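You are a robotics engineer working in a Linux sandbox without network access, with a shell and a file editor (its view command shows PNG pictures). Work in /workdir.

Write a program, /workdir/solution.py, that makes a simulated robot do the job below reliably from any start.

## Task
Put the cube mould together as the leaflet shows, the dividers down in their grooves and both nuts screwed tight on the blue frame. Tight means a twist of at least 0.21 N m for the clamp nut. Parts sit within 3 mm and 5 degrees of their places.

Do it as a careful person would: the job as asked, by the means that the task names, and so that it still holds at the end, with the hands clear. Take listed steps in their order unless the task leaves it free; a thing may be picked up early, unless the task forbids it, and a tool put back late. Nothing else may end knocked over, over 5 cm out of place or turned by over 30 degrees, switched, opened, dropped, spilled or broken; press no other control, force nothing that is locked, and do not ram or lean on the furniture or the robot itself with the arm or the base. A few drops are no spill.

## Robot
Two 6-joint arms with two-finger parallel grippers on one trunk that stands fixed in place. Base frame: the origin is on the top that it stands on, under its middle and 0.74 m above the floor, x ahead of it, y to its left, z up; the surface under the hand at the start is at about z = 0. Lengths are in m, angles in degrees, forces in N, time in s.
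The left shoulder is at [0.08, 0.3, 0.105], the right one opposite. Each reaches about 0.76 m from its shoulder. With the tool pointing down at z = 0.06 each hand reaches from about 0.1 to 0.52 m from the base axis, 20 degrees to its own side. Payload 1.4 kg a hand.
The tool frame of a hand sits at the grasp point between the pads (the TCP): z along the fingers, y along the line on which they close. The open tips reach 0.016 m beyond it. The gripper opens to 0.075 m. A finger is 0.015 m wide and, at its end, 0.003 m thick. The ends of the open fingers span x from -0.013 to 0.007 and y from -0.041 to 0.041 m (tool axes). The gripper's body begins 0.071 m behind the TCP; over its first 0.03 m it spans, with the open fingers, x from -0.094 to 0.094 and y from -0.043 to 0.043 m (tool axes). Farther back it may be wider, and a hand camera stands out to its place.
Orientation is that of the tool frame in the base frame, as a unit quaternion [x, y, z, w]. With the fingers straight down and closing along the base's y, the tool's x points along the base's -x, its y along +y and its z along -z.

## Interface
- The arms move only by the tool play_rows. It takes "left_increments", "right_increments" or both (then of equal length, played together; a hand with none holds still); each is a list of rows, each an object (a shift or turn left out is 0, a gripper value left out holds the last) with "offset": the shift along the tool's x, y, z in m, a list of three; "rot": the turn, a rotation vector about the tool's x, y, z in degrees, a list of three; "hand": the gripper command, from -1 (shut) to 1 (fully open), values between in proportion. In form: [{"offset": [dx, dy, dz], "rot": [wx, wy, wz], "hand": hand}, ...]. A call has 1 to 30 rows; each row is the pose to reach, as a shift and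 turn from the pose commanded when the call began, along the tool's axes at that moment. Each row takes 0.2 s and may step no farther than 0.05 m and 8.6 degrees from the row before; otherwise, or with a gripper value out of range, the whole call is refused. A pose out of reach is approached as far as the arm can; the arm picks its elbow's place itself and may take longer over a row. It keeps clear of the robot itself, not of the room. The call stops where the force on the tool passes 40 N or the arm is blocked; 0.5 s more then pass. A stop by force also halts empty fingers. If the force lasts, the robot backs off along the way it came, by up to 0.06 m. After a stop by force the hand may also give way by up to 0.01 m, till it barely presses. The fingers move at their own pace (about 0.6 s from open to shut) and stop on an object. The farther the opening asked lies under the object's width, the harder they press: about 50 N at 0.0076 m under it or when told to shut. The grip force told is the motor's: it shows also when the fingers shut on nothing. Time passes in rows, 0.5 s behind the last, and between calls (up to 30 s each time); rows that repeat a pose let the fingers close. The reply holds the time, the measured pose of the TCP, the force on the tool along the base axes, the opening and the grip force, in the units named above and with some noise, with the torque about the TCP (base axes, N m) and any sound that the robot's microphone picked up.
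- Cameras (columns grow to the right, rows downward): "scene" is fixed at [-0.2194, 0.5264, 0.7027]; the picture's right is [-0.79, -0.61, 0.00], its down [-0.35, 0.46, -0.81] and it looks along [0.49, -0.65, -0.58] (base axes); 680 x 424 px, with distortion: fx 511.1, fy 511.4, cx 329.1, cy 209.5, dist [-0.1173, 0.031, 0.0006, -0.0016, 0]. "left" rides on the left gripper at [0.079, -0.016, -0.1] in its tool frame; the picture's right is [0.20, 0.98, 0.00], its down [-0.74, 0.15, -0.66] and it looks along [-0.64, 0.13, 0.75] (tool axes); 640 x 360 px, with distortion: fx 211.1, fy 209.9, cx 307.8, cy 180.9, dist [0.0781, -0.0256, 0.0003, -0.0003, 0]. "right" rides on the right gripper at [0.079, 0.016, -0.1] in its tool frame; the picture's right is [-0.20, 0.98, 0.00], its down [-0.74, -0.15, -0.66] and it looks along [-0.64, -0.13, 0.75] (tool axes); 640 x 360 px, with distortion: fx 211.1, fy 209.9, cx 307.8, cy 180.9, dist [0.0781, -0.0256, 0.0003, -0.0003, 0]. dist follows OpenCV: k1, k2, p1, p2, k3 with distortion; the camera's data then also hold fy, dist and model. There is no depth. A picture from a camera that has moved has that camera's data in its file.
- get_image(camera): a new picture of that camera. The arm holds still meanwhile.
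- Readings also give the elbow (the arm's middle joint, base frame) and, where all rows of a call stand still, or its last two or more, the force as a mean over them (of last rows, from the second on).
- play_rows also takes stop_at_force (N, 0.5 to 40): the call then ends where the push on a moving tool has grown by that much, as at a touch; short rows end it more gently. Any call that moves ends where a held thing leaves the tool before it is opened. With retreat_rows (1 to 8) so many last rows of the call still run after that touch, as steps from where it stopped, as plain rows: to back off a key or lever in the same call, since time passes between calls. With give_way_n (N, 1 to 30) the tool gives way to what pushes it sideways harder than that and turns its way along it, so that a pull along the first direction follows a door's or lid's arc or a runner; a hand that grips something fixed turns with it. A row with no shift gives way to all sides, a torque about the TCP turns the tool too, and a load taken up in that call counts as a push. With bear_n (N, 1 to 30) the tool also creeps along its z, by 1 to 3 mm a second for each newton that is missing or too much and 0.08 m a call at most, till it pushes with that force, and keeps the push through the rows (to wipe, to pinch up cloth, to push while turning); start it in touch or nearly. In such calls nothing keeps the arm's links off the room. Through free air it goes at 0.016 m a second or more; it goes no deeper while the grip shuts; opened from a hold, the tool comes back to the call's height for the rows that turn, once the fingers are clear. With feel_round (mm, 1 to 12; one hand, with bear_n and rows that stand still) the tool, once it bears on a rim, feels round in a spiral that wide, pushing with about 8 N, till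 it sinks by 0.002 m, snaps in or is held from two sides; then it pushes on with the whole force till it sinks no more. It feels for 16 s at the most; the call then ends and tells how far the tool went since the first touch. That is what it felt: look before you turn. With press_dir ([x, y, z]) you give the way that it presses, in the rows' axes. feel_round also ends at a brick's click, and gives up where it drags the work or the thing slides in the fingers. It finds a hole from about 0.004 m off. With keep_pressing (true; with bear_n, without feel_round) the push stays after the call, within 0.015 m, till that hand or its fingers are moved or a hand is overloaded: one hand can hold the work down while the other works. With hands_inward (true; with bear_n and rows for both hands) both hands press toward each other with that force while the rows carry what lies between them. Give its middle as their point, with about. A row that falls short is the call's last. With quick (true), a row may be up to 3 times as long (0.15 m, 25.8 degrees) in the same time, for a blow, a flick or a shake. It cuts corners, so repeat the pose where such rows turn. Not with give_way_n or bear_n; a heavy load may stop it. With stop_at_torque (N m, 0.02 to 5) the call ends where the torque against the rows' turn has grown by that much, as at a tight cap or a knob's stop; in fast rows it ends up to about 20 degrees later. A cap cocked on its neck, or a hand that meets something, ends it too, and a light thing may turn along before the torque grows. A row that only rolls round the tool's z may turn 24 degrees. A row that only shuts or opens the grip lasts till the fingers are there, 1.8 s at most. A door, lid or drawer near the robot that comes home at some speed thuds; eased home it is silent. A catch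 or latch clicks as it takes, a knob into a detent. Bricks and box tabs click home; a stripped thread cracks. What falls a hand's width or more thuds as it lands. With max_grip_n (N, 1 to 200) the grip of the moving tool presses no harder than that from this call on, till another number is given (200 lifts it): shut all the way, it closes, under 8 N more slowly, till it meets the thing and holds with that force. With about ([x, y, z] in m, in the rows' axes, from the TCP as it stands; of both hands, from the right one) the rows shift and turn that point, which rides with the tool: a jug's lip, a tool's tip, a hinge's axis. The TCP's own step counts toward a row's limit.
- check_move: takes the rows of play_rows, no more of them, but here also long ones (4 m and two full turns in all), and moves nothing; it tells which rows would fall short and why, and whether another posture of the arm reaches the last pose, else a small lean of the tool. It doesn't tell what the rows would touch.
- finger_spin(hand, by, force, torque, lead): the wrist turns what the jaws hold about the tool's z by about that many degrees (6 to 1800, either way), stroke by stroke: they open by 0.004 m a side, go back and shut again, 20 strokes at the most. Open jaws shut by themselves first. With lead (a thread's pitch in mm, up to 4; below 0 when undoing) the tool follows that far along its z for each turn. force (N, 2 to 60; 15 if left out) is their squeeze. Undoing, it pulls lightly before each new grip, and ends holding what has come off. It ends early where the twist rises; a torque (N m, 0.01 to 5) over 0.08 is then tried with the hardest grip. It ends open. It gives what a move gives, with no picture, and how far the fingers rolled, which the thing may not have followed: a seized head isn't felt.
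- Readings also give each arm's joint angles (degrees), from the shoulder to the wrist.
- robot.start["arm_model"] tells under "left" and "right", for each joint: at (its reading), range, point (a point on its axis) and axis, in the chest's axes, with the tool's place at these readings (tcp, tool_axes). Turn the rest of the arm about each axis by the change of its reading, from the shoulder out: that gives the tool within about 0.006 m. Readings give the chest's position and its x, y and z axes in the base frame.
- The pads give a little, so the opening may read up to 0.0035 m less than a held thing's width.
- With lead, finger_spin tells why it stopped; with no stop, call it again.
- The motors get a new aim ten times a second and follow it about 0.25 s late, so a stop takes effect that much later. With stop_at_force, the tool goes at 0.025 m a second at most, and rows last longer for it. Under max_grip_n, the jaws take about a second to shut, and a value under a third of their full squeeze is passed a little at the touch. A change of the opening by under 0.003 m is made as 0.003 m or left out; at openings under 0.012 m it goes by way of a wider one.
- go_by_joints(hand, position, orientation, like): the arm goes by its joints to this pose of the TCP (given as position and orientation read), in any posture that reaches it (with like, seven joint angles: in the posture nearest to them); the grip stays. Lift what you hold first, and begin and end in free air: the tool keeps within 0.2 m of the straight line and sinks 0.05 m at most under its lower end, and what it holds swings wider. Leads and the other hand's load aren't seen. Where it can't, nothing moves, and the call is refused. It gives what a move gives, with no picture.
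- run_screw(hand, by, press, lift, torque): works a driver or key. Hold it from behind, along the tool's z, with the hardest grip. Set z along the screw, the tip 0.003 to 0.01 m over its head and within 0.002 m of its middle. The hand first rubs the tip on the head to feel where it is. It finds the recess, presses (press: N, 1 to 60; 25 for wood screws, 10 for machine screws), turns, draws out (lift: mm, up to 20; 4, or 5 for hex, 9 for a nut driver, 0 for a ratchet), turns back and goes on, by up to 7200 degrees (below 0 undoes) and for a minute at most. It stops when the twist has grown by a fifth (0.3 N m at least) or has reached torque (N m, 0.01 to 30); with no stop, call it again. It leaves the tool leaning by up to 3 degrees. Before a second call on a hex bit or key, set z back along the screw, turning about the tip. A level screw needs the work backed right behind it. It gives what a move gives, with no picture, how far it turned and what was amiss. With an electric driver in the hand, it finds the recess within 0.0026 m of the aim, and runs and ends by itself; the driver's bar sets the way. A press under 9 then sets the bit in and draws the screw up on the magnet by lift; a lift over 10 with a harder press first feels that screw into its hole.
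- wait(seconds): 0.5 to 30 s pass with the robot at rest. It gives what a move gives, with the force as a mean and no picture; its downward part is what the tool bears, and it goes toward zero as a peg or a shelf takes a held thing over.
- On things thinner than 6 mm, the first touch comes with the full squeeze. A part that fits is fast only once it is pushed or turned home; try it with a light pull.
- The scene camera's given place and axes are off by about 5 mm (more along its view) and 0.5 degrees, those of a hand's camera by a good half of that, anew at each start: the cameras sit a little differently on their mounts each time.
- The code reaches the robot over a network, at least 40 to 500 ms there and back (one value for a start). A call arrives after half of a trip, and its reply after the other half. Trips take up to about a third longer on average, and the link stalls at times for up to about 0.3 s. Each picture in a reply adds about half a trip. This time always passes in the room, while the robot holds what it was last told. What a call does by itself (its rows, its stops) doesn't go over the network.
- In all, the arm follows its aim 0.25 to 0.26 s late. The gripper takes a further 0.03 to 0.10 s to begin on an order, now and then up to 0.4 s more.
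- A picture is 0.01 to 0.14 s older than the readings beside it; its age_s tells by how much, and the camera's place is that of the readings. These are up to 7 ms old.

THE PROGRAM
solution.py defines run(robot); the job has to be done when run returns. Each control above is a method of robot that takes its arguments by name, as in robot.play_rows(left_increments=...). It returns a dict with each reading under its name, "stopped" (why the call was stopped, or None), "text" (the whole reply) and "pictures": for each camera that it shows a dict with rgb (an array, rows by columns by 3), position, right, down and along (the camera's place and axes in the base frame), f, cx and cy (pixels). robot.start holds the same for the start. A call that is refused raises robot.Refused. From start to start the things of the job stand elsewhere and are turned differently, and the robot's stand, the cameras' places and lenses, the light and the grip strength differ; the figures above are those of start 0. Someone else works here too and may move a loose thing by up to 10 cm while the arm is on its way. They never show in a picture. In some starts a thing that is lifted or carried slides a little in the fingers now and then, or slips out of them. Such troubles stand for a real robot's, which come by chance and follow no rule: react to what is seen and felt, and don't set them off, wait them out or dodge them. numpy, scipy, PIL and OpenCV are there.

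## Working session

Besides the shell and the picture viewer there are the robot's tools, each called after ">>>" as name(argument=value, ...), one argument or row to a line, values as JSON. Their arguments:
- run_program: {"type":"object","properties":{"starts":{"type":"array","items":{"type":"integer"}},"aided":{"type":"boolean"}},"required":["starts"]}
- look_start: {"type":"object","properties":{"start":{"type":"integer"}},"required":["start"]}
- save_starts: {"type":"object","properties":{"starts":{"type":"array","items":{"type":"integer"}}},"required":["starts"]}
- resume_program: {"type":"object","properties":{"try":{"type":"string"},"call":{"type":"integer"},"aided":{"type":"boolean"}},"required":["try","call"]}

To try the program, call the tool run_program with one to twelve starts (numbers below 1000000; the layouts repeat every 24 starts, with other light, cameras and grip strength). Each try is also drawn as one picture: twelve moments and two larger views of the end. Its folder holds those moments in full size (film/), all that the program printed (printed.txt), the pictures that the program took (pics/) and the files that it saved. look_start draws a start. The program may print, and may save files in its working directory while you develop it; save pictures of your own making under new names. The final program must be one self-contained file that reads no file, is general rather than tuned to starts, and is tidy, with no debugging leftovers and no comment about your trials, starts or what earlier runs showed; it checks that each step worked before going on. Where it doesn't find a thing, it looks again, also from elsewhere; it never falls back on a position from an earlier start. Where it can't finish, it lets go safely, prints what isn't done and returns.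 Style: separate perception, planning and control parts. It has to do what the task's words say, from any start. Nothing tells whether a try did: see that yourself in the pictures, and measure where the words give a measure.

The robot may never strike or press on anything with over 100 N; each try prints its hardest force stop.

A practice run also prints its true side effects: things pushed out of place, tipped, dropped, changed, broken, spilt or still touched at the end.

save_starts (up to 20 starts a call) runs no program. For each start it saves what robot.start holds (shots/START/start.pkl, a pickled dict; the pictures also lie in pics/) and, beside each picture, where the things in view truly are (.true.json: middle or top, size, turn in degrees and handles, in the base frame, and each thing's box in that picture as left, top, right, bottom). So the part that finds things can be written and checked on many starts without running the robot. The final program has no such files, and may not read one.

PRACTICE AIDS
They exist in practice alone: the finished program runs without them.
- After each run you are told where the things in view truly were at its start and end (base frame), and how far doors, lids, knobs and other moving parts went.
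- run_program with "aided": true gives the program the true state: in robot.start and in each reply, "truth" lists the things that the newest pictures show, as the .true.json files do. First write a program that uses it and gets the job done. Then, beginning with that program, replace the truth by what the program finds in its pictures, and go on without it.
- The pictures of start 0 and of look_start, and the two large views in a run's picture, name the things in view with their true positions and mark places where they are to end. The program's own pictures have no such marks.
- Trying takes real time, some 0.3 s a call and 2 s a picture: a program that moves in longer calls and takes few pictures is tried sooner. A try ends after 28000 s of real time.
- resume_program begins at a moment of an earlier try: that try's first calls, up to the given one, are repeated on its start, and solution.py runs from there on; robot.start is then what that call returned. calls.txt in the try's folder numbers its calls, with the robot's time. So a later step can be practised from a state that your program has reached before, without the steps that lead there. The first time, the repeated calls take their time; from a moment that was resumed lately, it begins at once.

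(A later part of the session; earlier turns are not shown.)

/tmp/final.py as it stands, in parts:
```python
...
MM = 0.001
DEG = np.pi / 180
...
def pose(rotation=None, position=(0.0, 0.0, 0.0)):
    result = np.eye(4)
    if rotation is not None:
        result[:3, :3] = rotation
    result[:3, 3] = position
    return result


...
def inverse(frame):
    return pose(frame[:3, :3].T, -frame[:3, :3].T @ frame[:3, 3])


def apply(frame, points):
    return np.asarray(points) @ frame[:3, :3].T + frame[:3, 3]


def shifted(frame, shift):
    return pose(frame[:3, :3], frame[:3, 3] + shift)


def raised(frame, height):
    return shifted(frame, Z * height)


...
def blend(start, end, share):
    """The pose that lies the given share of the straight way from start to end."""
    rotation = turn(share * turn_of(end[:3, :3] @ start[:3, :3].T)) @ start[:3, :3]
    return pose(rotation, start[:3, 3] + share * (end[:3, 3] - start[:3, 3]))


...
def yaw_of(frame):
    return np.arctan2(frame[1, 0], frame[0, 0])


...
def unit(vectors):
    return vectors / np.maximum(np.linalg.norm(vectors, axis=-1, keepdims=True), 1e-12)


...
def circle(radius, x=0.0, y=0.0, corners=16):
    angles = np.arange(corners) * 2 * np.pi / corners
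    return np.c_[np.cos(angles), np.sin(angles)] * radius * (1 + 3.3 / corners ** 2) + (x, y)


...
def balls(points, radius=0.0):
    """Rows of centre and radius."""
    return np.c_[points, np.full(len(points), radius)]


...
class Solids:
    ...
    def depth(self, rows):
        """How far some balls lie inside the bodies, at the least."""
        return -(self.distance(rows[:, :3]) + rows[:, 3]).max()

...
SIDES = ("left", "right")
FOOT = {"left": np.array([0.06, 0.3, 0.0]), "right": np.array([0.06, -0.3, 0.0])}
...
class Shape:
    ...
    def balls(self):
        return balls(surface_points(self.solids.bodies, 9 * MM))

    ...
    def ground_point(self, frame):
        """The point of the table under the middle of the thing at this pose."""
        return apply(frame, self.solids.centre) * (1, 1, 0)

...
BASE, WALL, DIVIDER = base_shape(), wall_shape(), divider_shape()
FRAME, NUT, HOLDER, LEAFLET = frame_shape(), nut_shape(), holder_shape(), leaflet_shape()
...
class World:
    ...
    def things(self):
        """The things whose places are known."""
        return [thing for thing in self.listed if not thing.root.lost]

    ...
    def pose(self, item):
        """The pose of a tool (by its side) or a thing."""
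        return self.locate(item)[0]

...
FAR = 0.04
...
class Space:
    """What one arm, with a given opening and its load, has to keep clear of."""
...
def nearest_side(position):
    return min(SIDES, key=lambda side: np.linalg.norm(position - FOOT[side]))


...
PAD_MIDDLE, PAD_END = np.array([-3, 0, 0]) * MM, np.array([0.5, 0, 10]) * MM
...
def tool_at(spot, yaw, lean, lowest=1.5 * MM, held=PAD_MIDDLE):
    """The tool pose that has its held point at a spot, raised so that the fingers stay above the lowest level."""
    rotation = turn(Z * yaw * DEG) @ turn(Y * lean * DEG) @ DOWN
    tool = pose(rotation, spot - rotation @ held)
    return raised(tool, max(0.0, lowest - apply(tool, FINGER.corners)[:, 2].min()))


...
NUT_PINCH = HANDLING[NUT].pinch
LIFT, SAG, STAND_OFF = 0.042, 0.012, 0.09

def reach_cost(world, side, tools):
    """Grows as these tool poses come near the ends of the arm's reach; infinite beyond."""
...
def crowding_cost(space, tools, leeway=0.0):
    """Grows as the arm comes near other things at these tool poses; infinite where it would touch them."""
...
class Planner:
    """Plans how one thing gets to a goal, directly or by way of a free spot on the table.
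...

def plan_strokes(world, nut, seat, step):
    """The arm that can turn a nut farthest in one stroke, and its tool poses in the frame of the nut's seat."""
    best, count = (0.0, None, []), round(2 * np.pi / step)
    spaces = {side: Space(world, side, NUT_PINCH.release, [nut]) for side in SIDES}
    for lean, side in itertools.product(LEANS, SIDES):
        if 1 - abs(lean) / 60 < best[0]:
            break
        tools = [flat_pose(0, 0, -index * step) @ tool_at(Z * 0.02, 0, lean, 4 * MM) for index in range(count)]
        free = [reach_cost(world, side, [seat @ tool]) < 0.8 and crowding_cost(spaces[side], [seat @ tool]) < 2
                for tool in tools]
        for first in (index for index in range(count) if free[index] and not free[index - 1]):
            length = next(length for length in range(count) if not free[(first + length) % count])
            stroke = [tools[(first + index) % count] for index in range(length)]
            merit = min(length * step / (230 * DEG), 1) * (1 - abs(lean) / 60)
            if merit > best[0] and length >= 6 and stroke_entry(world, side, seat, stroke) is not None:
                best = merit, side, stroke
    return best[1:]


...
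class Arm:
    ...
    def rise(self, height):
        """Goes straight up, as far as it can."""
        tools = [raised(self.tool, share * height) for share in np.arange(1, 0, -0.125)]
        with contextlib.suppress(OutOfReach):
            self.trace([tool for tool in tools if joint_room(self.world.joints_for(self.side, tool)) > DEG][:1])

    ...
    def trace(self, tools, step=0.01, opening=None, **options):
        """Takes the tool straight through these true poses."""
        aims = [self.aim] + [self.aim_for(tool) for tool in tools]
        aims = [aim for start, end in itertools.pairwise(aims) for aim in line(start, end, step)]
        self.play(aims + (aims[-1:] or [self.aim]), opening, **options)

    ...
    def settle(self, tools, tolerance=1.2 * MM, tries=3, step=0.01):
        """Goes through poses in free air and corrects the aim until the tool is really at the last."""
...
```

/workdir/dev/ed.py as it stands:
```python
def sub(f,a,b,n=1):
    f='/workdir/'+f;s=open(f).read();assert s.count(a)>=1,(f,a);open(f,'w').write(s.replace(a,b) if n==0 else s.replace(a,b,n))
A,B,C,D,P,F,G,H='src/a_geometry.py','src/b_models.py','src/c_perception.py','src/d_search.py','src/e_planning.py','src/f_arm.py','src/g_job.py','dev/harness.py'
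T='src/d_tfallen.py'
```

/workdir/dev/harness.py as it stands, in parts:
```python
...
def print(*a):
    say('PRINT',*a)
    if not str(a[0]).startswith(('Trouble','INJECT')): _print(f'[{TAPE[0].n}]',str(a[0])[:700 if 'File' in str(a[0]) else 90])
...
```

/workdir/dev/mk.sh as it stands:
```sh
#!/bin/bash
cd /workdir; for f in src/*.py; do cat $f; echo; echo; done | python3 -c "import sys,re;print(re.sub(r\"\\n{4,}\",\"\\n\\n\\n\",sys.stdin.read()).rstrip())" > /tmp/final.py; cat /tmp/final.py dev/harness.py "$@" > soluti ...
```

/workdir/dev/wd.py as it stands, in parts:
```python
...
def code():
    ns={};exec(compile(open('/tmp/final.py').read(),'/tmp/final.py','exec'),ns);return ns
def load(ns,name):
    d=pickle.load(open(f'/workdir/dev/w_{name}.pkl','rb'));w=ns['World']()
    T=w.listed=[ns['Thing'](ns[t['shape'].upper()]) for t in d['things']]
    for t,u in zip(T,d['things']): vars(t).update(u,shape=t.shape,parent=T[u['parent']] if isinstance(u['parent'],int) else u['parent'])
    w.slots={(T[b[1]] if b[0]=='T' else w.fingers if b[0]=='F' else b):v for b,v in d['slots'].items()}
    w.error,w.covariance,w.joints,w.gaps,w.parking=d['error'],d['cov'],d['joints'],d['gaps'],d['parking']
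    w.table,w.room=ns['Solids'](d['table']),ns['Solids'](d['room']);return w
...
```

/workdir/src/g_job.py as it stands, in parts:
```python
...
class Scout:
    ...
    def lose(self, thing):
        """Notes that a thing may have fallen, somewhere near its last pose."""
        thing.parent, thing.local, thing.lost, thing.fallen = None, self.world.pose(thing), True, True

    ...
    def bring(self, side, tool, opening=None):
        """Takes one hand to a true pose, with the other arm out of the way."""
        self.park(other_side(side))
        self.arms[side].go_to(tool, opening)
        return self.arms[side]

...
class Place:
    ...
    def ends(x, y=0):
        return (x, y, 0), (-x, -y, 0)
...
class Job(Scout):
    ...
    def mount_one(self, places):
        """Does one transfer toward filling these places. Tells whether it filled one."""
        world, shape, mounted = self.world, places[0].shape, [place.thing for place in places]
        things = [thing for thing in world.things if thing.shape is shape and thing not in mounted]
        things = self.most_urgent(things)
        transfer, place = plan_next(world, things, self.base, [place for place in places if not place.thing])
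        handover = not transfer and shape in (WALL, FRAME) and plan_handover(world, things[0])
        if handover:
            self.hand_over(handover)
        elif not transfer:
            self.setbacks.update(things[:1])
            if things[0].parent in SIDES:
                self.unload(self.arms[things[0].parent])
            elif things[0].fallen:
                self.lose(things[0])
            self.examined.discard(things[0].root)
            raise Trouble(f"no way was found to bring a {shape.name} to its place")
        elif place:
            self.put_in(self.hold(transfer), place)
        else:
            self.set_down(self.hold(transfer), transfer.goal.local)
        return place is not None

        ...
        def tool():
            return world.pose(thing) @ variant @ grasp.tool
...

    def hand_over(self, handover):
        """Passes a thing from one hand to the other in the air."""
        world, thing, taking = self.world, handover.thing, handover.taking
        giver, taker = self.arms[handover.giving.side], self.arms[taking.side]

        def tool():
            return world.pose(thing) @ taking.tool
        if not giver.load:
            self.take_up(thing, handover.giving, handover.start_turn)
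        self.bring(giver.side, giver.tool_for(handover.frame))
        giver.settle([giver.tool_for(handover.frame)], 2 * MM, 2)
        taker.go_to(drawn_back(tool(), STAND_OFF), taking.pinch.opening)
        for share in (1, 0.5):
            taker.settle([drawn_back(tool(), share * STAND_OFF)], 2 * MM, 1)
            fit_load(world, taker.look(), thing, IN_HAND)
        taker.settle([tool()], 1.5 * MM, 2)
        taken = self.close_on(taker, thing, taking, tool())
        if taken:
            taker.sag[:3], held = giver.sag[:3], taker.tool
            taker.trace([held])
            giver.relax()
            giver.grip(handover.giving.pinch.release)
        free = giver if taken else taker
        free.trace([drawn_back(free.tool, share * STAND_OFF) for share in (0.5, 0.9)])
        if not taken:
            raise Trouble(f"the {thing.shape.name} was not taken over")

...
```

```bash
cd /workdir; cat src/b_models.py
```

```text
# ======================================================================================
# Models: the arm
# ======================================================================================

SIDES = ("left", "right")
FOOT = {"left": np.array([0.06, 0.3, 0.0]), "right": np.array([0.06, -0.3, 0.0])}
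JOINT_AXES = (Z, Y, Y, Y, X, Z)
JOINT_STEPS = np.array([(0, 0, 0), (0.02, 0, 0.105), (0, 0, 0.264), (0.245, 0, 0.06), (0, 0, -0.074), (0, 0, 0)])
JOINT_LOW = np.array([-148, -88, -66, -178, -88, -118]) * DEG
JOINT_HIGH = np.array([148, 118, 85, -2, 88, 118]) * DEG
WRIST_TO_TOOL = pose(DOWN, (-0.044, 0.0, -0.1663))
FULL_GAP = 0.075
TIP = 0.016


def other_side(side):
    return SIDES[side == "left"]


def camera_mount(sign):
    axes = [[0.2029 * sign, -0.7384, -0.6431], [0.9792, 0.153 * sign, 0.1332 * sign], [0.0, -0.6568, 0.754]]
    return pose(Rotation.from_matrix(axes).as_matrix(), (0.0786, -0.0163 * sign, -0.0996))


MOUNT = {"left": camera_mount(1), "right": camera_mount(-1)}


def arm_frames(side, joints):
    """The frames of the six joints and, last, of the tool."""
    frames = [pose(None, FOOT[side])]
    for axis, step, angle in zip(JOINT_AXES, JOINT_STEPS, joints):
        frames.append(frames[-1] @ pose(turn(axis * angle), step))
    return frames[1:] + [frames[-1] @ WRIST_TO_TOOL]


def arm_joints(side, tool):
    """The elbow-up joint angles that give this tool pose, or None if it is too far."""
    wrist = tool @ inverse(WRIST_TO_TOOL)
    x, y, z = wrist[:3, 3] - FOOT[side]
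    swing = np.arctan2(y, x)
    axes = turn(-Z * swing) @ wrist[:3, :3]
    pitch = np.arctan2(axes[0, 2], axes[2, 2])
    out = np.hypot(x, y) - JOINT_STEPS[1, 0] - JOINT_STEPS[4, 2] * np.sin(pitch)
    up = z - JOINT_STEPS[1, 2] - JOINT_STEPS[4, 2] * np.cos(pitch)
    upper, fore = np.linalg.norm(JOINT_STEPS[2:4], axis=1)
    cosine = (out ** 2 + up ** 2 - upper ** 2 - fore ** 2) / (2 * upper * fore)
    if abs(cosine) > 1:
        return None
    bend = np.arccos(cosine)
    shoulder = np.arctan2(out, up) - np.arctan2(fore * np.sin(bend), upper + fore * cosine)
    elbow = bend - np.arctan2(JOINT_STEPS[3, 0], JOINT_STEPS[3, 2])
    return np.array([swing, shoulder, elbow, pitch - shoulder - elbow,
                     np.arcsin(np.clip(-axes[1, 2], -1, 1)), np.arctan2(axes[1, 0], axes[1, 1])])


def joint_room(joints):
    """How far the joints are from the nearest end of their range."""
    return -np.pi if joints is None else min((joints - JOINT_LOW).min(), (JOINT_HIGH - joints).min())


def finger_slices(*slices):
    """Corners of a finger from its cross sections: height, rear edge and thickness in mm."""
    return np.array([(x, y, z) for z, rear, thick in slices for x in (rear, 7) for y in (0, thick)]) * MM


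FINGER = Solids([finger_slices((16, -6, 2.7), (1, -18.5, 5.5), (-11, -29, 7.7)),
                 finger_slices((-11, -29, 7.7), (-52, -68, 25.5)),
                 finger_slices((-52, -68, 25.5), (-70, -94, 25.5))])
PALM = Solids([prism(rectangle(0.102, 0.096, -0.043), -0.1, -0.064)])


def finger_poses(gap):
    """Where the two fingers are in the tool frame; the second one is a mirror image."""
    return [pose(np.diag([1.0, sign, 1.0]), (0, sign * gap / 2, 0)) for sign in (1, -1)]


def strung(start, end, count, radius):
    return balls(np.linspace(start, end, count), radius)


FINGER_BALLS = balls(surface_points(FINGER.bodies, 7 * MM))
WRIST_BALLS = np.vstack([balls(surface_points(PALM.bodies, 16 * MM), 2 * MM),
                         strung((-0.044, 0, -0.118), (-0.044, 0, -0.166), 3, 0.037),
                         strung((-0.015, 0, -0.125), (0.079, 0, -0.11), 6, 0.016)])
UPPER_ARM_BALLS = 6
LINK_BALLS = {1: strung((0, 0, 0.06), (0, 0, 0.264), UPPER_ARM_BALLS, 0.037),
              2: np.vstack([strung((0, 0, 0), (0.05, 0, 0.055), 3, 0.052),
                            strung((0.08, 0, 0.06), (0.245, 0, 0.06), 6, 0.043)]),
              3: np.array([(0, 0, -0.035, 0.04), (0.03, 0, -0.07, 0.043), (0.062, 0, -0.07, 0.043)])}


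def hand_balls(side, gap):
    """Balls that cover a hand with its camera, in the tool frame."""
    camera = balls([apply(MOUNT[side], (0, 0, -0.008))], 0.02)
    return np.vstack([moved_balls(finger, FINGER_BALLS) for finger in finger_poses(gap)] + [WRIST_BALLS, camera])


def link_balls(frames):
    return np.vstack([moved_balls(frames[joint], rows) for joint, rows in LINK_BALLS.items()])


def arm_balls(frames):
    """Few balls that cover a whole arm with its hand."""
    hand = [(-0.044, 0, -0.14, 0.045), (-0.044, 0, -0.07, 0.072), (-0.01, 0, -0.015, 0.05), (0.06, 0, -0.11, 0.045)]
    return np.vstack([link_balls(frames), moved_balls(frames[-1], np.array(hand))])


def pedestal(side):
    x, y, _ = FOOT[side]
    return [prism(circle(0.046, x + 0.005, y, 8), 0, 0.14), prism(rectangle(0.075, 0.205, x, y), 0, 0.008)]


PEDESTALS = {side: Solids(pedestal(side)) for side in SIDES}
TRUNK = Solids([prism(circle(0.052, corners=12), 0, 0.115),
                np.vstack([prism(circle(0.028, x, corners=8), z, z + 0.01) for x, z in ((0, 0.1), (-0.165, 0.54))]),
                prism(circle(0.03, -0.16, corners=8), 0.54, 0.64), prism(rectangle(0.085, 0.135, -0.122), 0.62, 0.7)])
BODY = (TRUNK, *PEDESTALS.values())


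# ======================================================================================
# Models: the things
# ======================================================================================

# Mixes of red, green and blue, each counted against the table's wood, in which a thing stands out.
# "grey" is taken in proportion to the brightness, so that shadows do not show in it.
TINTS = {"dark": (-0.75, -0.45, 0.2), "steel": (-0.9, -0.3, 1.2), "blue": (-0.95, -0.1, 0.75),
         "brass": (0.9, 0.5, -1.4), "light": (0.7, 0.5, 0.0), "black": (-0.35, -0.4, -0.3),
         "paper": (-0.7, 0.0, 1.0), "grey": (-1.0, 0.0, 1.0)}
TINT_NAMES = list(TINTS)
OUTLINE, CREASE, ALWAYS = range(3)


def rim(outline, height, facing, tint, mode=OUTLINE, step=3 * MM):
    """Samples along the rim of a level face that faces up (1) or down (-1).

    A row holds the point, the rim's direction, the normals of the face and of the flank, the tint and
    the mode. An OUTLINE counts only where it borders the background, a CREASE wherever the face shows.
    """
    rows = []
    for start, end in zip(outline, np.roll(outline, -1, axis=0)):
        along = unit(end - start)
        count = max(1, round(np.linalg.norm(end - start) / step))
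        for share in (np.arange(count) + 0.5) / count:
            rows.append([*(start + share * (end - start)), height, *along, 0, 0, 0, facing,
                         along[1], -along[0], 0, TINT_NAMES.index(tint), mode])
    return np.array(rows)


def uprights(outline, bottom, top, tint, step=3 * MM):
    """Samples along the upright edges of a prism, in the form of rim()."""
    along = unit(np.roll(outline, -1, axis=0) - outline)
    normals = np.c_[along[:, 1], -along[:, 0], np.zeros(len(along))]
    return np.array([[*corner, z, *Z, *before, *after, TINT_NAMES.index(tint), OUTLINE]
                     for corner, before, after in zip(outline, np.roll(normals, 1, axis=0), normals)
                     for z in np.arange(bottom + step / 2, top, step)])


def carried(frame, edges):
    """Edge samples moved by a pose."""
    directions = edges[:, 3:12].reshape(-1, 3) @ frame[:3, :3].T
    return np.c_[apply(frame, edges[:, :3]), directions.reshape(-1, 9), edges[:, 12:]]


def silhouette(outline, bottom, top, tint, step=3 * MM):
    return np.vstack([rim(outline, top, 1, tint, step=step), rim(outline, bottom, -1, tint, step=step),
                      uprights(outline, bottom, top, tint, step)])


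class Shape:
    """What is known of a kind of thing: its convex bodies and the edges that show in pictures.

    The plain edges are less exact but harder to mistake; they serve for a wide search.
    """

    def __init__(self, name, bodies, edges, plain_edges=None):
        self.name = name
        self.solids = Solids(bodies)
        self.edges, self.plain_edges = np.vstack(edges), np.vstack(plain_edges or edges)

    def balls(self):
        return balls(surface_points(self.solids.bodies, 9 * MM))

    def lying(self, roll, pitch):
        """The pose in which the thing lies on the table at the origin, turned by these degrees about x or y."""
        rotation = turn(np.array([roll, pitch, 0]) * DEG)
        lowest = (self.solids.corners @ rotation[2]).min()
        return pose(rotation, -rotation @ self.solids.centre * (1, 1, 0) - Z * lowest)

    def ground_point(self, frame):
        """The point of the table under the middle of the thing at this pose."""
        return apply(frame, self.solids.centre) * (1, 1, 0)

    def half_turns(self):
        """The thing as it is, and turned half round about each of its axes."""
        return [nudge(np.r_[0, 0, 0, axis * np.pi], self.solids.centre) for axis in (0 * Z, Z, X, Y)]


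TABLE_SIZE = (0.8, 1.2)
PLATE, WALL_HEIGHT, FRAME_HEIGHT, NUT_HEIGHT = 0.012, 0.050, 0.012, 0.016
STUD_X, STUD_TOP, STUD_RADIUS = 0.120, 0.094, 0.004
PIN_X, PIN_Y, PIN_TOP = 0.107, 0.033, 0.028
WALL_WIDTH, WALL_END, LUG_END, LUG_HEIGHT = 0.016, 0.093, 0.115, 0.008
GROOVES, GROOVE_WIDTH, GROOVE_DEPTH = (-0.084, -0.028, 0.028, 0.084), 0.0072, 0.004
DIVIDER_THICK, DIVIDER_WIDTH = 0.006, 0.057
SLOTS, SLOT_FLOOR = (-0.066, -0.022, 0.022, 0.066), 0.010
WINDOW_LENGTH, WINDOW_WIDTH, FRAME_WIDTH = 0.162, 0.050, 0.082
NUT_RADIUS, HUB_RADIUS, HUB_HEIGHT = 0.0143, 0.0075, 0.006
WALL_TOP = PLATE + WALL_HEIGHT
FRAME_TOP = WALL_TOP + FRAME_HEIGHT
THREAD_START, THREAD_PITCH = 0.0815, 0.00125


def base_shape():
    plate = rectangle(0.274, 0.116)
    studs = [prism(circle(STUD_RADIUS, x, corners=8), PLATE, STUD_TOP) for x in (-STUD_X, STUD_X)]
    pins = [prism(rectangle(0.006, 0.006, x, y), PLATE, PIN_TOP) for x in (-PIN_X, PIN_X) for y in (-PIN_Y, PIN_Y)]
    return Shape("base", [prism(plate, 0, PLATE)] + studs + pins, [silhouette(plate, 0.002, PLATE, "dark", 4 * MM)],
                 [rim(plate, PLATE, 1, "grey", CREASE, 4 * MM)])


def wall_shape():
    """The grooves are on the wall's -y side."""
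    half, floor = WALL_WIDTH / 2, WALL_WIDTH / 2 - GROOVE_DEPTH
    top = [(-WALL_END, -half), (WALL_END, -half), (WALL_END, half)]
    for x in GROOVES[::-1]:
        right, left = x + GROOVE_WIDTH / 2, x - GROOVE_WIDTH / 2
        top += [(right, half), (right, floor), (left, floor), (left, half)]
    top = -np.array(top + [(-WALL_END, half)])
    lug = rectangle(LUG_END - WALL_END, WALL_WIDTH, (LUG_END + WALL_END) / 2)
    lugs = [prism(outline, 0, LUG_HEIGHT) for outline in (lug, -lug)]
    lug_rim = rim(rectangle(2 * LUG_END, WALL_WIDTH), LUG_HEIGHT, 1, "steel", CREASE)
    holes = [rim(circle(0.0036, x, corners=8)[::-1], LUG_HEIGHT, 1, "steel", CREASE) for x in (-PIN_X, PIN_X)]
    return Shape("wall", [prism(rectangle(2 * WALL_END, WALL_WIDTH), 0, WALL_HEIGHT)] + lugs,
                 [rim(top, WALL_HEIGHT, 1, "steel", CREASE, 2 * MM), lug_rim[np.abs(lug_rim[:, 0]) > WALL_END]] + holes)


def divider_shape():
    """The broad faces mirror their surroundings, so only the rims of the narrow faces count."""
    outline = rectangle(DIVIDER_THICK, DIVIDER_WIDTH)
    edges = [rim(outline, WALL_HEIGHT, 1, "brass", CREASE, 2 * MM), rim(outline, 0, -1, "brass", CREASE, 2 * MM)]
    end = rim(rectangle(DIVIDER_THICK, WALL_HEIGHT), DIVIDER_WIDTH / 2, 1, "brass", CREASE, 2 * MM)
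    edges += [carried(pose(turn(X * sign * 90 * DEG), Z * WALL_HEIGHT / 2), end) for sign in (1, -1)]
    edges = np.vstack(edges)
    return Shape("divider", [prism(outline, 0, WALL_HEIGHT)], edges[edges[:, 11] < 0.5])


def frame_shape(tip_width=0.032, shoulder=0.100):
    end = np.array([(shoulder, -FRAME_WIDTH / 2), (0.136, -tip_width / 2), (0.136, tip_width / 2),
                    (shoulder, FRAME_WIDTH / 2)])
    end_body = np.vstack([end, [(WINDOW_LENGTH / 2, y) for y in (FRAME_WIDTH / 2, -FRAME_WIDTH / 2)]])
    rail = rectangle(WINDOW_LENGTH + 0.002, (FRAME_WIDTH - WINDOW_WIDTH) / 2)
    rails = [rail + (0, sign * (FRAME_WIDTH + WINDOW_WIDTH) / 4) for sign in (1, -1)]
    window = rectangle(WINDOW_LENGTH, WINDOW_WIDTH)[::-1]
    return Shape("frame", [prism(outline, 0, FRAME_HEIGHT) for outline in rails + [end_body, -end_body]],
                 [rim(outline, FRAME_HEIGHT, 1, "blue", CREASE) for outline in (np.vstack([end, -end]), window)])


def nut_shape():
    """A knurled disc that stands on a narrow hub."""
    return Shape("nut", [prism(circle(NUT_RADIUS, corners=12), HUB_HEIGHT, NUT_HEIGHT),
                         prism(circle(HUB_RADIUS, corners=8), 0, HUB_HEIGHT)],
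                 [silhouette(circle(NUT_RADIUS, corners=36), HUB_HEIGHT, NUT_HEIGHT, "black"),
                  silhouette(circle(HUB_RADIUS, corners=18), 0, HUB_HEIGHT, "black")])


def holder_shape():
    plate = rectangle(0.180, 0.076)
    ribs = [prism(rectangle(0.018, 0.066, x), SLOT_FLOOR, 0.022) for x in SLOTS]
    return Shape("holder", [prism(plate, 0, SLOT_FLOOR)] + ribs, [silhouette(plate, 0, SLOT_FLOOR, "dark", 4 * MM)])


BOARD = pose(turn(X * 59.7 * DEG), (0.0, -0.0965, 0.008))
BOARD_WIDTH, BOARD_HEIGHT = 0.42, 0.297
TOP_VIEW = (0.137, 0.057, 0.126, 0.061)


def leaflet_shape():
    """A board that leans back over its foot and faces -y, with a dark picture of the mould from above."""
    profile = [(-0.0965, 0.0), (-0.0965, 0.008), (0.054, 0.265), (0.06, 0.262), (0.0965, 0.0)]
    border = rim(rectangle(BOARD_WIDTH, BOARD_HEIGHT, 0, BOARD_HEIGHT / 2 - 0.003), 0, 1, "paper", CREASE, 10 * MM)
    edges = np.vstack([border[border[:, 1] < 0.1], rim(rectangle(*TOP_VIEW), 0, 1, "black", CREASE, 6 * MM)])
    body = [(x, y, z) for x in (-BOARD_WIDTH / 2, BOARD_WIDTH / 2) for y, z in profile]
    return Shape("leaflet", [body], carried(BOARD, edges))


def fingers_shape(gap):
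    """Both fingers in the tool frame, with their outer front edges and inner rear edges."""
    lines = [(Y, [(6.45, 3.4, 12), (6.4, 5.45, 1), (6.4, 7.45, -10.5), (6.4, 14.7, -28), (6.3, 22.3, -46)]),
             (-Y, [(-5.85, 0.1, 15), (-9.25, 0.05, 11), (-18.4, 0.15, 1), (-33.9, 1.25, -16), (-51.2, 2.45, -35)])]
    edges = [[*apply(finger, start + share * (end - start)), *finger[:3, :3] @ unit(end - start), 0, 0, 0,
              *finger[:3, :3] @ outward, TINT_NAMES.index("black"), ALWAYS]
             for finger in finger_poses(gap) for outward, line in lines
             for start, end in itertools.pairwise(np.array(line) * MM) for share in np.arange(0.1, 1, 0.2)]
    return Shape("fingers", [apply(finger, body) for finger in finger_poses(gap) for body in FINGER.bodies], edges)


BASE, WALL, DIVIDER = base_shape(), wall_shape(), divider_shape()
FRAME, NUT, HOLDER, LEAFLET = frame_shape(), nut_shape(), holder_shape(), leaflet_shape()
```

```bash
cd /workdir; cat src/a_geometry.py; sed -n 1,175p src/c_perception.py
```

```text
"""Assembles the cube mould: two walls, four dividers, the filling frame and two clamp nuts.

The file has five parts: geometry, models (arm and things), perception, planning and control.
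All lengths are in metres and all angles in radians. Poses are 4 x 4 matrices.
"""
import collections
import contextlib
import functools
import itertools

import cv2
import numpy as np
from scipy.optimize import linear_sum_assignment
from scipy.spatial import ConvexHull
from scipy.spatial.distance import cdist
from scipy.spatial.transform import Rotation

# ======================================================================================
# Geometry
# ======================================================================================

MM = 0.001
DEG = np.pi / 180
X, Y, Z = np.eye(3)
DOWN = np.diag([-1.0, 1.0, -1.0])


def turn(vector):
    """Rotation matrix of a rotation vector."""
    return cv2.Rodrigues(np.asarray(vector, float))[0]


def turn_of(matrix):
    """Rotation vector of a rotation matrix."""
    return cv2.Rodrigues(np.ascontiguousarray(matrix[:3, :3]))[0].ravel()


def pose(rotation=None, position=(0.0, 0.0, 0.0)):
    result = np.eye(4)
    if rotation is not None:
        result[:3, :3] = rotation
    result[:3, 3] = position
    return result


def flat_pose(x, y, yaw, z=0.0):
    return pose(turn(Z * yaw), (x, y, z))


def inverse(frame):
    return pose(frame[:3, :3].T, -frame[:3, :3].T @ frame[:3, 3])


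def apply(frame, points):
    return np.asarray(points) @ frame[:3, :3].T + frame[:3, 3]


def shifted(frame, shift):
    return pose(frame[:3, :3], frame[:3, 3] + shift)


def raised(frame, height):
    return shifted(frame, Z * height)


def hovering(tool, height):
    """The tool pose moved up as steeply as it can without moving along the line on which the fingers close."""
    return shifted(tool, height * unit(Z - tool[2, 1] * tool[:3, 1]))


def drawn_back(tool, distance):
    return shifted(tool, -distance * tool[:3, 2])


def spun(frame, angle):
    """The frame turned about the upright through its origin."""
    return pose(turn(Z * angle) @ frame[:3, :3], frame[:3, 3])


def nudge(error, pivot=(0.0, 0.0, 0.0)):
    """The motion that turns by error[3:] about the pivot and shifts by error[:3]."""
    rotation = turn(error[3:6])
    return pose(rotation, error[:3] + pivot - rotation @ pivot)


def blend(start, end, share):
    """The pose that lies the given share of the straight way from start to end."""
    rotation = turn(share * turn_of(end[:3, :3] @ start[:3, :3].T)) @ start[:3, :3]
    return pose(rotation, start[:3, 3] + share * (end[:3, 3] - start[:3, 3]))


def separation(first, second):
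    """Distance and angle between two poses."""
    return (np.linalg.norm(first[:3, 3] - second[:3, 3]),
            np.linalg.norm(turn_of(first[:3, :3].T @ second[:3, :3])))


def offset(frame, reference):
    """Shift and turn (six numbers, base axes) that take the reference to the frame."""
    return np.r_[frame[:3, 3] - reference[:3, 3], turn_of(frame[:3, :3] @ reference[:3, :3].T)]


def displaced(frame, change):
    """The frame moved by such an offset."""
    return pose(turn(change[3:]) @ frame[:3, :3], frame[:3, 3] + change[:3])


def yaw_of(frame):
    return np.arctan2(frame[1, 0], frame[0, 0])


def tilt_of(frame):
    return np.arccos(np.clip(abs(frame[2, 2]), 0, 1))


def unit(vectors):
    return vectors / np.maximum(np.linalg.norm(vectors, axis=-1, keepdims=True), 1e-12)


def twists(axes, origin):
    """Twists (6 x 6) of shifts along and turns about three axes through a point."""
    result = np.zeros((6, 6))
    result[:3, :3] = result[3:, 3:] = axes
    result[:3, 3:] = np.cross(origin, axes.T).T
    return result


def rectangle(length, width, x=0.0, y=0.0):
    return np.array([(-1, -1), (1, -1), (1, 1), (-1, 1)]) * (length / 2, width / 2) + (x, y)


def circle(radius, x=0.0, y=0.0, corners=16):
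    angles = np.arange(corners) * 2 * np.pi / corners
    return np.c_[np.cos(angles), np.sin(angles)] * radius * (1 + 3.3 / corners ** 2) + (x, y)


def prism(outline, bottom, top):
    return np.array([(x, y, z) for x, y in outline for z in (bottom, top)])


def balls(points, radius=0.0):
    """Rows of centre and radius."""
    return np.c_[points, np.full(len(points), radius)]


def moved_balls(frame, rows):
    return np.c_[apply(frame, rows[:, :3]), rows[:, 3]]


def ball_gap(first, second):
    return (cdist(first[:, :3], second[:, :3]) - first[:, 3:] - second[:, 3]).min()


def balls_hide(rows, points, eye):
    """Which points the balls hide from the eye."""
    sights, towards = unit(points - eye), rows[:, :3] - eye
    along = sights @ towards.T
    between = (along > 0) & (along < np.linalg.norm(points - eye, axis=1)[:, None])
    return (between & ((towards ** 2).sum(1) - along ** 2 < rows[:, 3] ** 2)).any(1)


def surface_points(bodies, step):
    """The corners of convex bodies and points about a step apart on their faces."""
    points = []
    for body in bodies:
        for triangle in body[ConvexHull(body).simplices]:
            count = int(2 * np.linalg.norm(np.ptp(triangle, axis=0)) / step) + 1
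            first, second = np.triu_indices(count + 1)
            points.append(np.c_[first, second - first, count - second] @ triangle / count)
    points = np.vstack(points)
    outer = np.argsort(-np.linalg.norm(points - points.mean(0), axis=1))
    _, first = np.unique((points[outer] / step).round(), axis=0, return_index=True)
    return np.vstack([*bodies, points[outer[first]]])


class Solids:
    """A set of convex bodies, each kept as its bounding planes."""

    def __init__(self, bodies):
        self.bodies = [np.asarray(body, float) for body in bodies]
        planes = [np.unique(ConvexHull(body).equations.round(7), axis=0) for body in self.bodies]
        most = max(len(faces) for faces in planes)
        self.planes = np.array([np.resize(faces, (most, 4)) for faces in planes])
        self.corners = np.vstack(self.bodies)
        self.low, self.high = self.corners.min(0), self.corners.max(0)
        self.centre = (self.low + self.high) / 2
        self.radius = np.linalg.norm(self.high - self.centre)

    def distance(self, points):
        """A lower bound of each point's distance from the bodies, negative inside."""
        return (self.planes[..., :3] @ points.T + self.planes[..., 3:]).max(1).min(0)

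    def clearance(self, rows, limit):
        """The least distance of some balls from the bodies, if it is under the limit."""
        rows = rows[np.maximum(self.low - rows[:, :3], rows[:, :3] - self.high).max(1) - rows[:, 3] < limit]
        return (self.distance(rows[:, :3]) - rows[:, 3]).min(initial=limit)

    def depth(self, rows):
        """How far some balls lie inside the bodies, at the least."""
        return -(self.distance(rows[:, :3]) + rows[:, 3]).max()

    def hide(self, points, eye, margin):
        """Which points the bodies, grown by the margin, hide from an eye outside of them."""
        start = self.planes[..., :3] @ points.T + self.planes[..., 3:] - margin
        end = (self.planes[..., :3] @ eye + self.planes[..., 3])[..., None] - margin
        slope = end - start
        crossing = -start / np.where(np.abs(slope) < 1e-12, 1e-12, slope)
        enter = np.where(slope < 0, crossing, 0).max(1).clip(0, None)
        leave = np.where(slope >= 0, crossing, 1).min(1).clip(None, 1)
        return ((enter < leave) & (end.max(1) > 0)).any(0)


# ======================================================================================
# Perception: pictures
# ======================================================================================

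def wood_colour(rgb):
    """The colour of the lit table top in a picture, or None if too little of it shows."""
    pixels = rgb[::4, ::4].reshape(-1, 3).astype(float) + 1
    green, blue = pixels[:, 1] / pixels[:, 0], pixels[:, 2] / pixels[:, 0]
    warm = (green > 0.68) & (green < 0.97) & (blue > 0.38) & (blue < 0.8) & (blue < 0.86 * green) & (pixels[:, 0] > 60)
    if warm.mean() < 0.04:
        return None
    pixels = pixels[warm & (blue < np.percentile(blue[warm], 20) + 0.06)]
    return np.median(pixels[pixels[:, 0] >= np.percentile(pixels[:, 0], 40)], axis=0)


class View:
    """One picture with its lens; the colours are counted against the wood of the table."""

    def __init__(self, camera, picture, wood, gap):
        self.camera, self.gap = camera, gap
        self.told = pose(np.array([picture["right"], picture["down"], picture["along"]]).T, picture["position"])
        self.told[:3, :3] = Rotation.from_matrix(self.told[:3, :3]).as_matrix()
        self.focal = np.array([picture["f"], picture.get("fy", picture["f"])])
        self.centre = np.array([picture["cx"], picture["cy"]])
        self.lens = np.array(picture.get("dist", np.zeros(5)), float)
        self.colours = (picture["rgb"] / wood).astype(np.float32)
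        self.glare = picture["rgb"][..., 0] >= 245
        grey = cv2.cvtColor(picture["rgb"], cv2.COLOR_RGB2GRAY).astype(np.float32)
        grain = grey - cv2.GaussianBlur(grey, (0, 0), 1.3)
        self.softened = self.colours - (grain[..., None] / wood).astype(np.float32)
        self.size = np.array(self.colours.shape[1::-1])
        self.widest = 1.15 * np.sum((self.size / 2 / self.focal) ** 2)
        self.tints = {}

    def tint(self, name):
        if name not in self.tints and name == "grey":
            colours = cv2.GaussianBlur(self.colours, (0, 0), 0.8)
            self.tints[name] = colours @ np.float32(TINTS[name]) / (colours.mean(2) + 0.05)
        elif name not in self.tints:
            colours = self.softened if name == "brass" else self.colours
            self.tints[name] = cv2.GaussianBlur(colours @ np.float32(TINTS[name]), (0, 0), 0.6)
        return self.tints[name]

    def project(self, points):
        """Pixels of points given in the camera's frame; far outside the picture if they are not in view."""
        depth = np.maximum(points[:, 2], 1e-3)
        x, y = points[:, 0] / depth, points[:, 1] / depth
        square = x * x + y * y
        capped = np.minimum(square, self.widest)
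        k1, k2, p1, p2, k3 = self.lens
        gain = 1 + capped * (k1 + capped * (k2 + capped * k3))
        x, y = (x * gain + 2 * p1 * x * y + p2 * (capped + 2 * x * x),
                y * gain + 2 * p2 * x * y + p1 * (capped + 2 * y * y))
        pixels = np.c_[x, y] * self.focal + self.centre
        pixels[(points[:, 2] < 0.01) | (square > self.widest)] = -1e4
        return pixels

    def rays(self, pixels):
        """The directions in the camera's frame in which these pixels look."""
        flat = cv2.undistortPoints(((pixels - self.centre) / self.focal)[:, None], np.eye(3), self.lens)
        return np.c_[flat[:, 0], np.ones(len(pixels))]

    def contains(self, pixels, border=3):
        return ((pixels > border) & (pixels < self.size - 1 - border)).all(1)

    def find_edges(self, tint, pixels, normals, reach):
        """Where within reach along each normal the tint falls off most steeply, and by how much."""
        steps = np.arange(-reach.max() - 1, reach.max() + 1.25, 0.5)
        line = pixels[:, None] + normals[:, None] * steps[:, None]
        across = normals[:, None, ::-1] * (0.8, -0.8)
        profile = sum(cv2.remap(self.tint(tint), (line + side * across).astype(np.float32), None, cv2.INTER_CUBIC,
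                                borderMode=cv2.BORDER_REPLICATE) for side in (-1, 0, 1)) / 3
        fall = profile[:, :-2] - profile[:, 2:]
        before, here, after, steps = fall[:, :-2], fall[:, 1:-1], fall[:, 2:], steps[2:-2]
        nearness = 1 - 0.6 * (steps / reach[:, None]) ** 2
        merit = np.where((here >= before) & (here >= after) & (nearness >= 0.4), here * nearness, 0)
        best = np.arange(len(pixels)), merit.argmax(1)
        bend = np.minimum(before[best] - 2 * here[best] + after[best], -1e-6)
        offsets = steps[best[1]] + np.clip(0.25 * (before[best] - after[best]) / bend, -0.5, 0.5)
        return offsets, np.where(merit[best] > 0, here[best], 0)


# ======================================================================================
# Perception: the estimate of the arms' errors and of the things' poses
# ======================================================================================

def spread(shift, angle):
    """Standard deviations of a pose from millimetres and degrees, each one number or three."""
    return np.r_[np.broadcast_to(shift, 3) * MM, np.broadcast_to(angle, 3) * DEG]


def resting(shift, angle):
    return spread((shift, shift, 0.15), (0.05, 0.05, angle))


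ARM_ERRORS = {"foot": spread(5, (1, 1, 0.5)), "zero": np.array([1.5, 1.5, 1.5, 3, 3, 3]) * DEG,
              "play": np.array([0.2, 0.15, 0.15, 0.25, 0.25, 0.25]) * DEG, "mount": spread(2.5, 0.35)}
# In pixels: the noise of one edge sample, and how much all edges of a thing may swell or shrink together.
EDGE_NOISE, EDGE_SWELL = 0.3, 0.3
EDGE_STRENGTH = 0.035
SEARCH_STEPS = (35, 22, 12, 7, 4, 2.5, 2)


class Thing:
    """A thing whose pose is kept relative to what carries it: the table (None), a hand or another thing."""

    def __init__(self, shape):
        self.shape = shape
        self.parent, self.local, self.pivot = None, np.eye(4), np.zeros(3)
        self.lost, self.fallen, self.pinch = True, False, None

    @property
    def root(self):
        """The thing that this one sits in, or else itself."""
        return self.parent.root if isinstance(self.parent, Thing) else self


class Match:
    """The edges of one thing as found in one picture."""

    def __init__(self, thing, edges, normals, found, strength):
        self.thing, self.edges, self.normals, self.found, self.strength = thing, edges, normals, found, strength
        self.misses = np.full(len(edges), np.inf)

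    @property
    def agreeing(self):
        return (np.abs(self.misses) < 0.8) & (self.strength > EDGE_STRENGTH)

    @property
    def share(self):
        return self.agreeing.mean() if len(self.edges) else 0.0


class World:
    """A Kalman filter over named blocks of errors: of the arms, the cameras and the things."""

    def __init__(self):
        self.slots, self.error, self.covariance = {}, np.zeros(0), np.zeros((0, 0))
        self.listed, self.joints, self.gaps, self.wood = [], {}, {}, {}
        self.fingers = Thing(None)
        self.table, self.room, self.floor = None, None, 0.0
        self.parking, self.refused = {}, {side: [] for side in SIDES}
        self.reset(self.fingers, spread(1, 1))
        self.reset("scene", spread((5, 5, 9), 0.5))
        for side, (name, sigma) in itertools.product(SIDES, ARM_ERRORS.items()):
            self.reset((side, name), sigma)
        for camera in SIDES + ("scene",):
            self.reset((camera, "fringe"), np.full(len(TINTS), 0.25))

    def reset(self, block, sigma):
        if block not in self.slots:
            self.slots[block] = np.arange(len(sigma)) + len(self.error)
            self.error = np.pad(self.error, (0, len(sigma)))
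            self.covariance = np.pad(self.covariance, (0, len(sigma)))
        self.fade(block, 0.0, sigma)

    def fade(self, block, keep, sigma):
        """Keeps that share of what is known of a block and adds new uncertainty."""
        slots = self.slots[block]
        self.error[slots] *= keep
        self.covariance[slots] *= np.reshape(keep, (-1, 1))
        self.covariance[:, slots] *= keep
        self.covariance[slots, slots] += sigma ** 2

    def loosen(self, block, sigma):
        self.fade(block, 1.0, sigma)

    def value(self, block):
        return self.error[self.slots[block]]

    @property
    def things(self):
        """The things whose places are known."""
        return [thing for thing in self.listed if not thing.root.lost]
```

```bash
cd /workdir; export OMP_NUM_THREADS=1; dev/mk.sh; cat > /tmp/t1.py <<'E'
import sys;sys.path.insert(0,'/workdir/dev')
from wd import *
ns=code();globals().update(ns)
np.set_printoptions(precision=3,suppress=True)
for n in ('12','23'):
    w=load(ns,n)
    f=[t for t in w.listed if t.shape is FRAME][0];b=[t for t in w.listed if t.shape is BASE][0]
    print(n,'base',w.pose(b)[:3,3],yaw_of(w.pose(b))/DEG)
    print(inverse(w.pose(b))@w.pose(f), f.fallen,f.lost)
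    for t in w.listed: print(t.shape.name,w.pose(t)[:3,3],t.parent and 1,t.lost)
E
python3 /tmp/t1.py; ls runs/046_start12 runs/046_start12/pics | head -30
```

```text
12 base [ 0.293 -0.293  0.   ] -34.52325113795496
[[ 0.994 -0.046  0.098  0.071]
 [ 0.108  0.413 -0.904 -0.053]
 [ 0.001  0.91   0.416  0.037]
 [ 0.     0.     0.     1.   ]] True True
leaflet [ 0.601 -0.188  0.   ] None False
base [ 0.293 -0.293  0.   ] None False
frame [ 0.322 -0.377  0.037] None True
holder [ 0.208 -0.539 -0.   ] None False
wall [ 0.275 -0.32   0.012] 1 False
wall [ 0.313 -0.265  0.012] 1 False
nut [ 0.334 -0.067  0.   ] None False
nut [ 0.102 -0.176  0.   ] None False
divider [ 0.271 -0.277  0.012] 1 False
divider [ 0.316 -0.309  0.012] 1 False
divider [ 0.362 -0.34   0.011] 1 False
divider [ 0.225 -0.246  0.012] 1 False
23 base [ 0.291 -0.097  0.   ] 85.04573917074279
[[ 1.     0.002 -0.003 -0.048]
 [-0.004  0.626 -0.78  -0.07 ]
 [ 0.     0.78   0.626  0.032]
 [ 0.     0.     0.     1.   ]] True True
leaflet [ 0.601 -0.104 -0.   ] None False
base [ 0.291 -0.097  0.   ] None False
frame [ 0.356 -0.15   0.032] None True
holder [ 0.217 -0.393 -0.   ] None False
wall [ 0.258 -0.094  0.013] 1 False
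wall [ 0.325 -0.1    0.012] 1 False
nut [ 0.411 -0.023  0.   ] None False
nut [ 0.415  0.028 -0.   ] None False
divider [ 0.283 -0.181  0.012] 1 False
divider [ 0.288 -0.125  0.012] 1 False
divider [ 0.299 -0.014  0.012] 1 False
divider [ 0.293 -0.069  0.012] 1 False
runs/046_start12:
calls.txt
film
film.png
log.txt
pics
printed.txt
solution.py
tape.pkl

runs/046_start12/pics:
000_left.json
000_left.png
000_right.json
000_right.png
000_scene.json
000_scene.png
011_scene.json
011_scene.png
014_left.json
014_left.png
016_left.json
016_left.png
019_left.json
019_left.png
021_left.json
021_left.png
025_right.json
025_right.png
028_right.json
```

```bash
cd /workdir; export OMP_NUM_THREADS=1; cp -r src dev/src_046; cat > /tmp/e1.py <<'E'
import sys;sys.path.insert(0,'/workdir/dev')
from ed import *
sub(P,'''def plan_strokes(''','''def shoving_ways(planner):
    """The level directions in which a thing can slide without meeting another, each with a cost for where it ends."""
    world, thing = planner.world, planner.thing
    for way in unit(np.c_[circle(1, corners=24), np.zeros(24)]):
        frames = [shifted(world.pose(thing), share * SHOVE * way) for share in (0, 0.1, 0.3, 0.6, 1)]
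        rooms, end = list(map(planner.room_for, frames)), thing.shape.ground_point(frames[-1])
        if (min(rooms) > min(rooms[0], 0.01) - 1.5 * MM
                and world.table.depth(balls(apply(frames[-1], thing.shape.solids.corners))) > 0.03):
            yield way, 120 * (FAR - rooms[-1]) + 20 * abs(np.linalg.norm(end - FOOT[nearest_side(end)]) - 0.3)


def plan_shove(world, thing, random):
    """An arm, and where its shut fingers hover, begin and end to push a thing toward free room; or None."""
    planner, shoves = Planner(world, thing), []
    ways, points = list(shoving_ways(planner)), apply(world.pose(thing), thing.shape.balls[:, :3])
    for index in random.integers(len(ways), size=6000) if ways else []:
        (way, cost), point, side = ways[index], random.choice(points), str(random.choice(SIDES))
        run_up, yaw, lean = random.uniform((0.012, -180, -45), (0.03, 180, 45))
        start = tool_at(point - run_up * way - Z * 3 * MM, yaw, lean, 4 * MM, PAD_END)
        tools = [raised(start, LIFT), start, shifted(start, (run_up + SHOVE) * way)]
        cost += reach_cost(world, side, tools) + (lean / 30) ** 2 + 15 * abs(np.cross(way, point - points.mean(0))[2])
        if cost < np.inf:
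            shoves.append((cost, side, tools))
    spaces, best = {side: Space(world, side, 0.0) for side in SIDES}, (np.inf, None)
    for cost, side, (hover, start, end) in sorted(shoves, key=lambda shove: shove[0]):
        for space, first, last in ((spaces[side], start, hover), (planner.space(side, 0.0), start, end)):
            for share in np.linspace(0, 1, 7):
                cost += crowding_cost(space, [blend(first, last, share)]) / 2 if cost < best[0] else np.inf
        if cost < best[0]:
            best = cost, (side, hover, start, end)
    return best[1]


def plan_strokes(''')
sub(P,"LIFT, SAG, STAND_OFF = 0.042, 0.012, 0.09","LIFT, SAG, STAND_OFF, SHOVE = 0.042, 0.012, 0.09, 0.06")
sub(G,'''            elif things[0].fallen:
                self.lose(things[0])
''','''            elif things[0].fallen and self.setbacks[things[0]] > 1:
                self.shove(things[0])
            elif things[0].fallen:
                self.lose(things[0])
''')
sub(G,'''    def hand_over(self, handover):''','''    def shove(self, thing):
        """Pushes a thing that cannot be gripped as it lies toward free room. It then has to be looked for."""
        plan = plan_shove(self.world, thing, self.random)
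        if not plan:
            return self.lose(thing)
        side, hover, start, end = plan
        arm = self.bring(side, hover, 0.0)
        arm.settle([hover], 2 * MM, 2)
        self.lose(thing)
        arm.settle([start], 2 * MM, 1)
        if arm.tool[2, 3] < start[2, 3] + 0.008:
            thing.local = shifted(thing.local, SHOVE * unit(end[:3, 3] - start[:3, 3]))
            arm.trace([end], 0.006)
            arm.trace([blend(end, start, 0.15)])
        arm.rise(LIFT)

    def hand_over(self, handover):''')
E
python3 /tmp/e1.py; dev/mk.sh; cat > /tmp/t1.py <<'E'
import sys,time;sys.path.insert(0,'/workdir/dev')
from wd import *
ns=code();globals().update(ns)
np.set_printoptions(precision=3,suppress=True)
for n in ('12','23'):
    w=load(ns,n)
    f=[t for t in w.listed if t.shape is FRAME][0];b=[t for t in w.listed if t.shape is BASE][0]
    f.lost=False
    B=inverse(w.pose(b))
    print([( (B[:3,:3]@a).round(2)[:2].tolist(),round(c,1)) for a,c in shoving_ways(Planner(w,f))])
    for s in range(3):
        t=time.time();p=plan_shove(w,f,np.random.default_rng(s))
        if p: print(p[0],(B@p[2])[:3,3],(B@p[3])[:3,3],'z axis',(B@p[2])[:3,2],'y',(B@p[2])[:3,1],round(time.time()-t,1))
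        else: print(None,time.time()-t)
E
python3 /tmp/t1.py
```

```text
[([-0.94, -0.33], np.float64(5.5)), ([-0.82, -0.57], np.float64(4.2)), ([-0.65, -0.76], np.float64(3.4)), ([-0.43, -0.9], np.float64(3.8)), ([-0.18, -0.98], np.float64(4.1)), ([0.08, -1.0], np.float64(4.2)), ([0.33, -0.94], np.float64(3.6)), ([0.57, -0.82], np.float64(2.7)), ([0.76, -0.65], np.float64(2.0)), ([0.9, -0.43], np.float64(2.6)), ([0.98, -0.18], np.float64(3.9)), ([1.0, 0.08], np.float64(5.0))]
right [ 0.092 -0.01   0.082] [ 0.14  -0.081  0.082] z axis [ 0.085 -0.05  -0.995] y [0.517 0.856 0.001] 2.5
right [ 0.037 -0.029  0.086] [ 0.085 -0.098  0.086] z axis [ 0.039  0.008 -0.999] y [-0.204  0.979  0.   ] 2.9
right [ 0.055 -0.027  0.086] [ 0.103 -0.096  0.086] z axis [-0.026 -0.005 -1.   ] y [-0.219  0.976  0.   ] 1.8
[([-1.0, -0.09], np.float64(4.0)), ([-0.94, -0.34], np.float64(2.5)), ([-0.82, -0.57], np.float64(2.2)), ([-0.64, -0.77], np.float64(3.7)), ([-0.42, -0.91], np.float64(4.7))]
right [ 0.107 -0.056  0.059] [ 0.039 -0.104  0.059] z axis [ 0.02  -0.06  -0.998] y [ 0.95   0.314 -0.   ] 2.1
right [ 0.103 -0.062  0.059] [ 0.031 -0.088  0.059] z axis [ 0.154 -0.195 -0.969] y [ 0.783  0.621 -0.   ] 2.2
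right [ 0.112 -0.052  0.051] [ 0.033 -0.081  0.051] z axis [ 0.005  0.001 -1.   ] y [-0.208  0.978 -0.   ] 2.0
```

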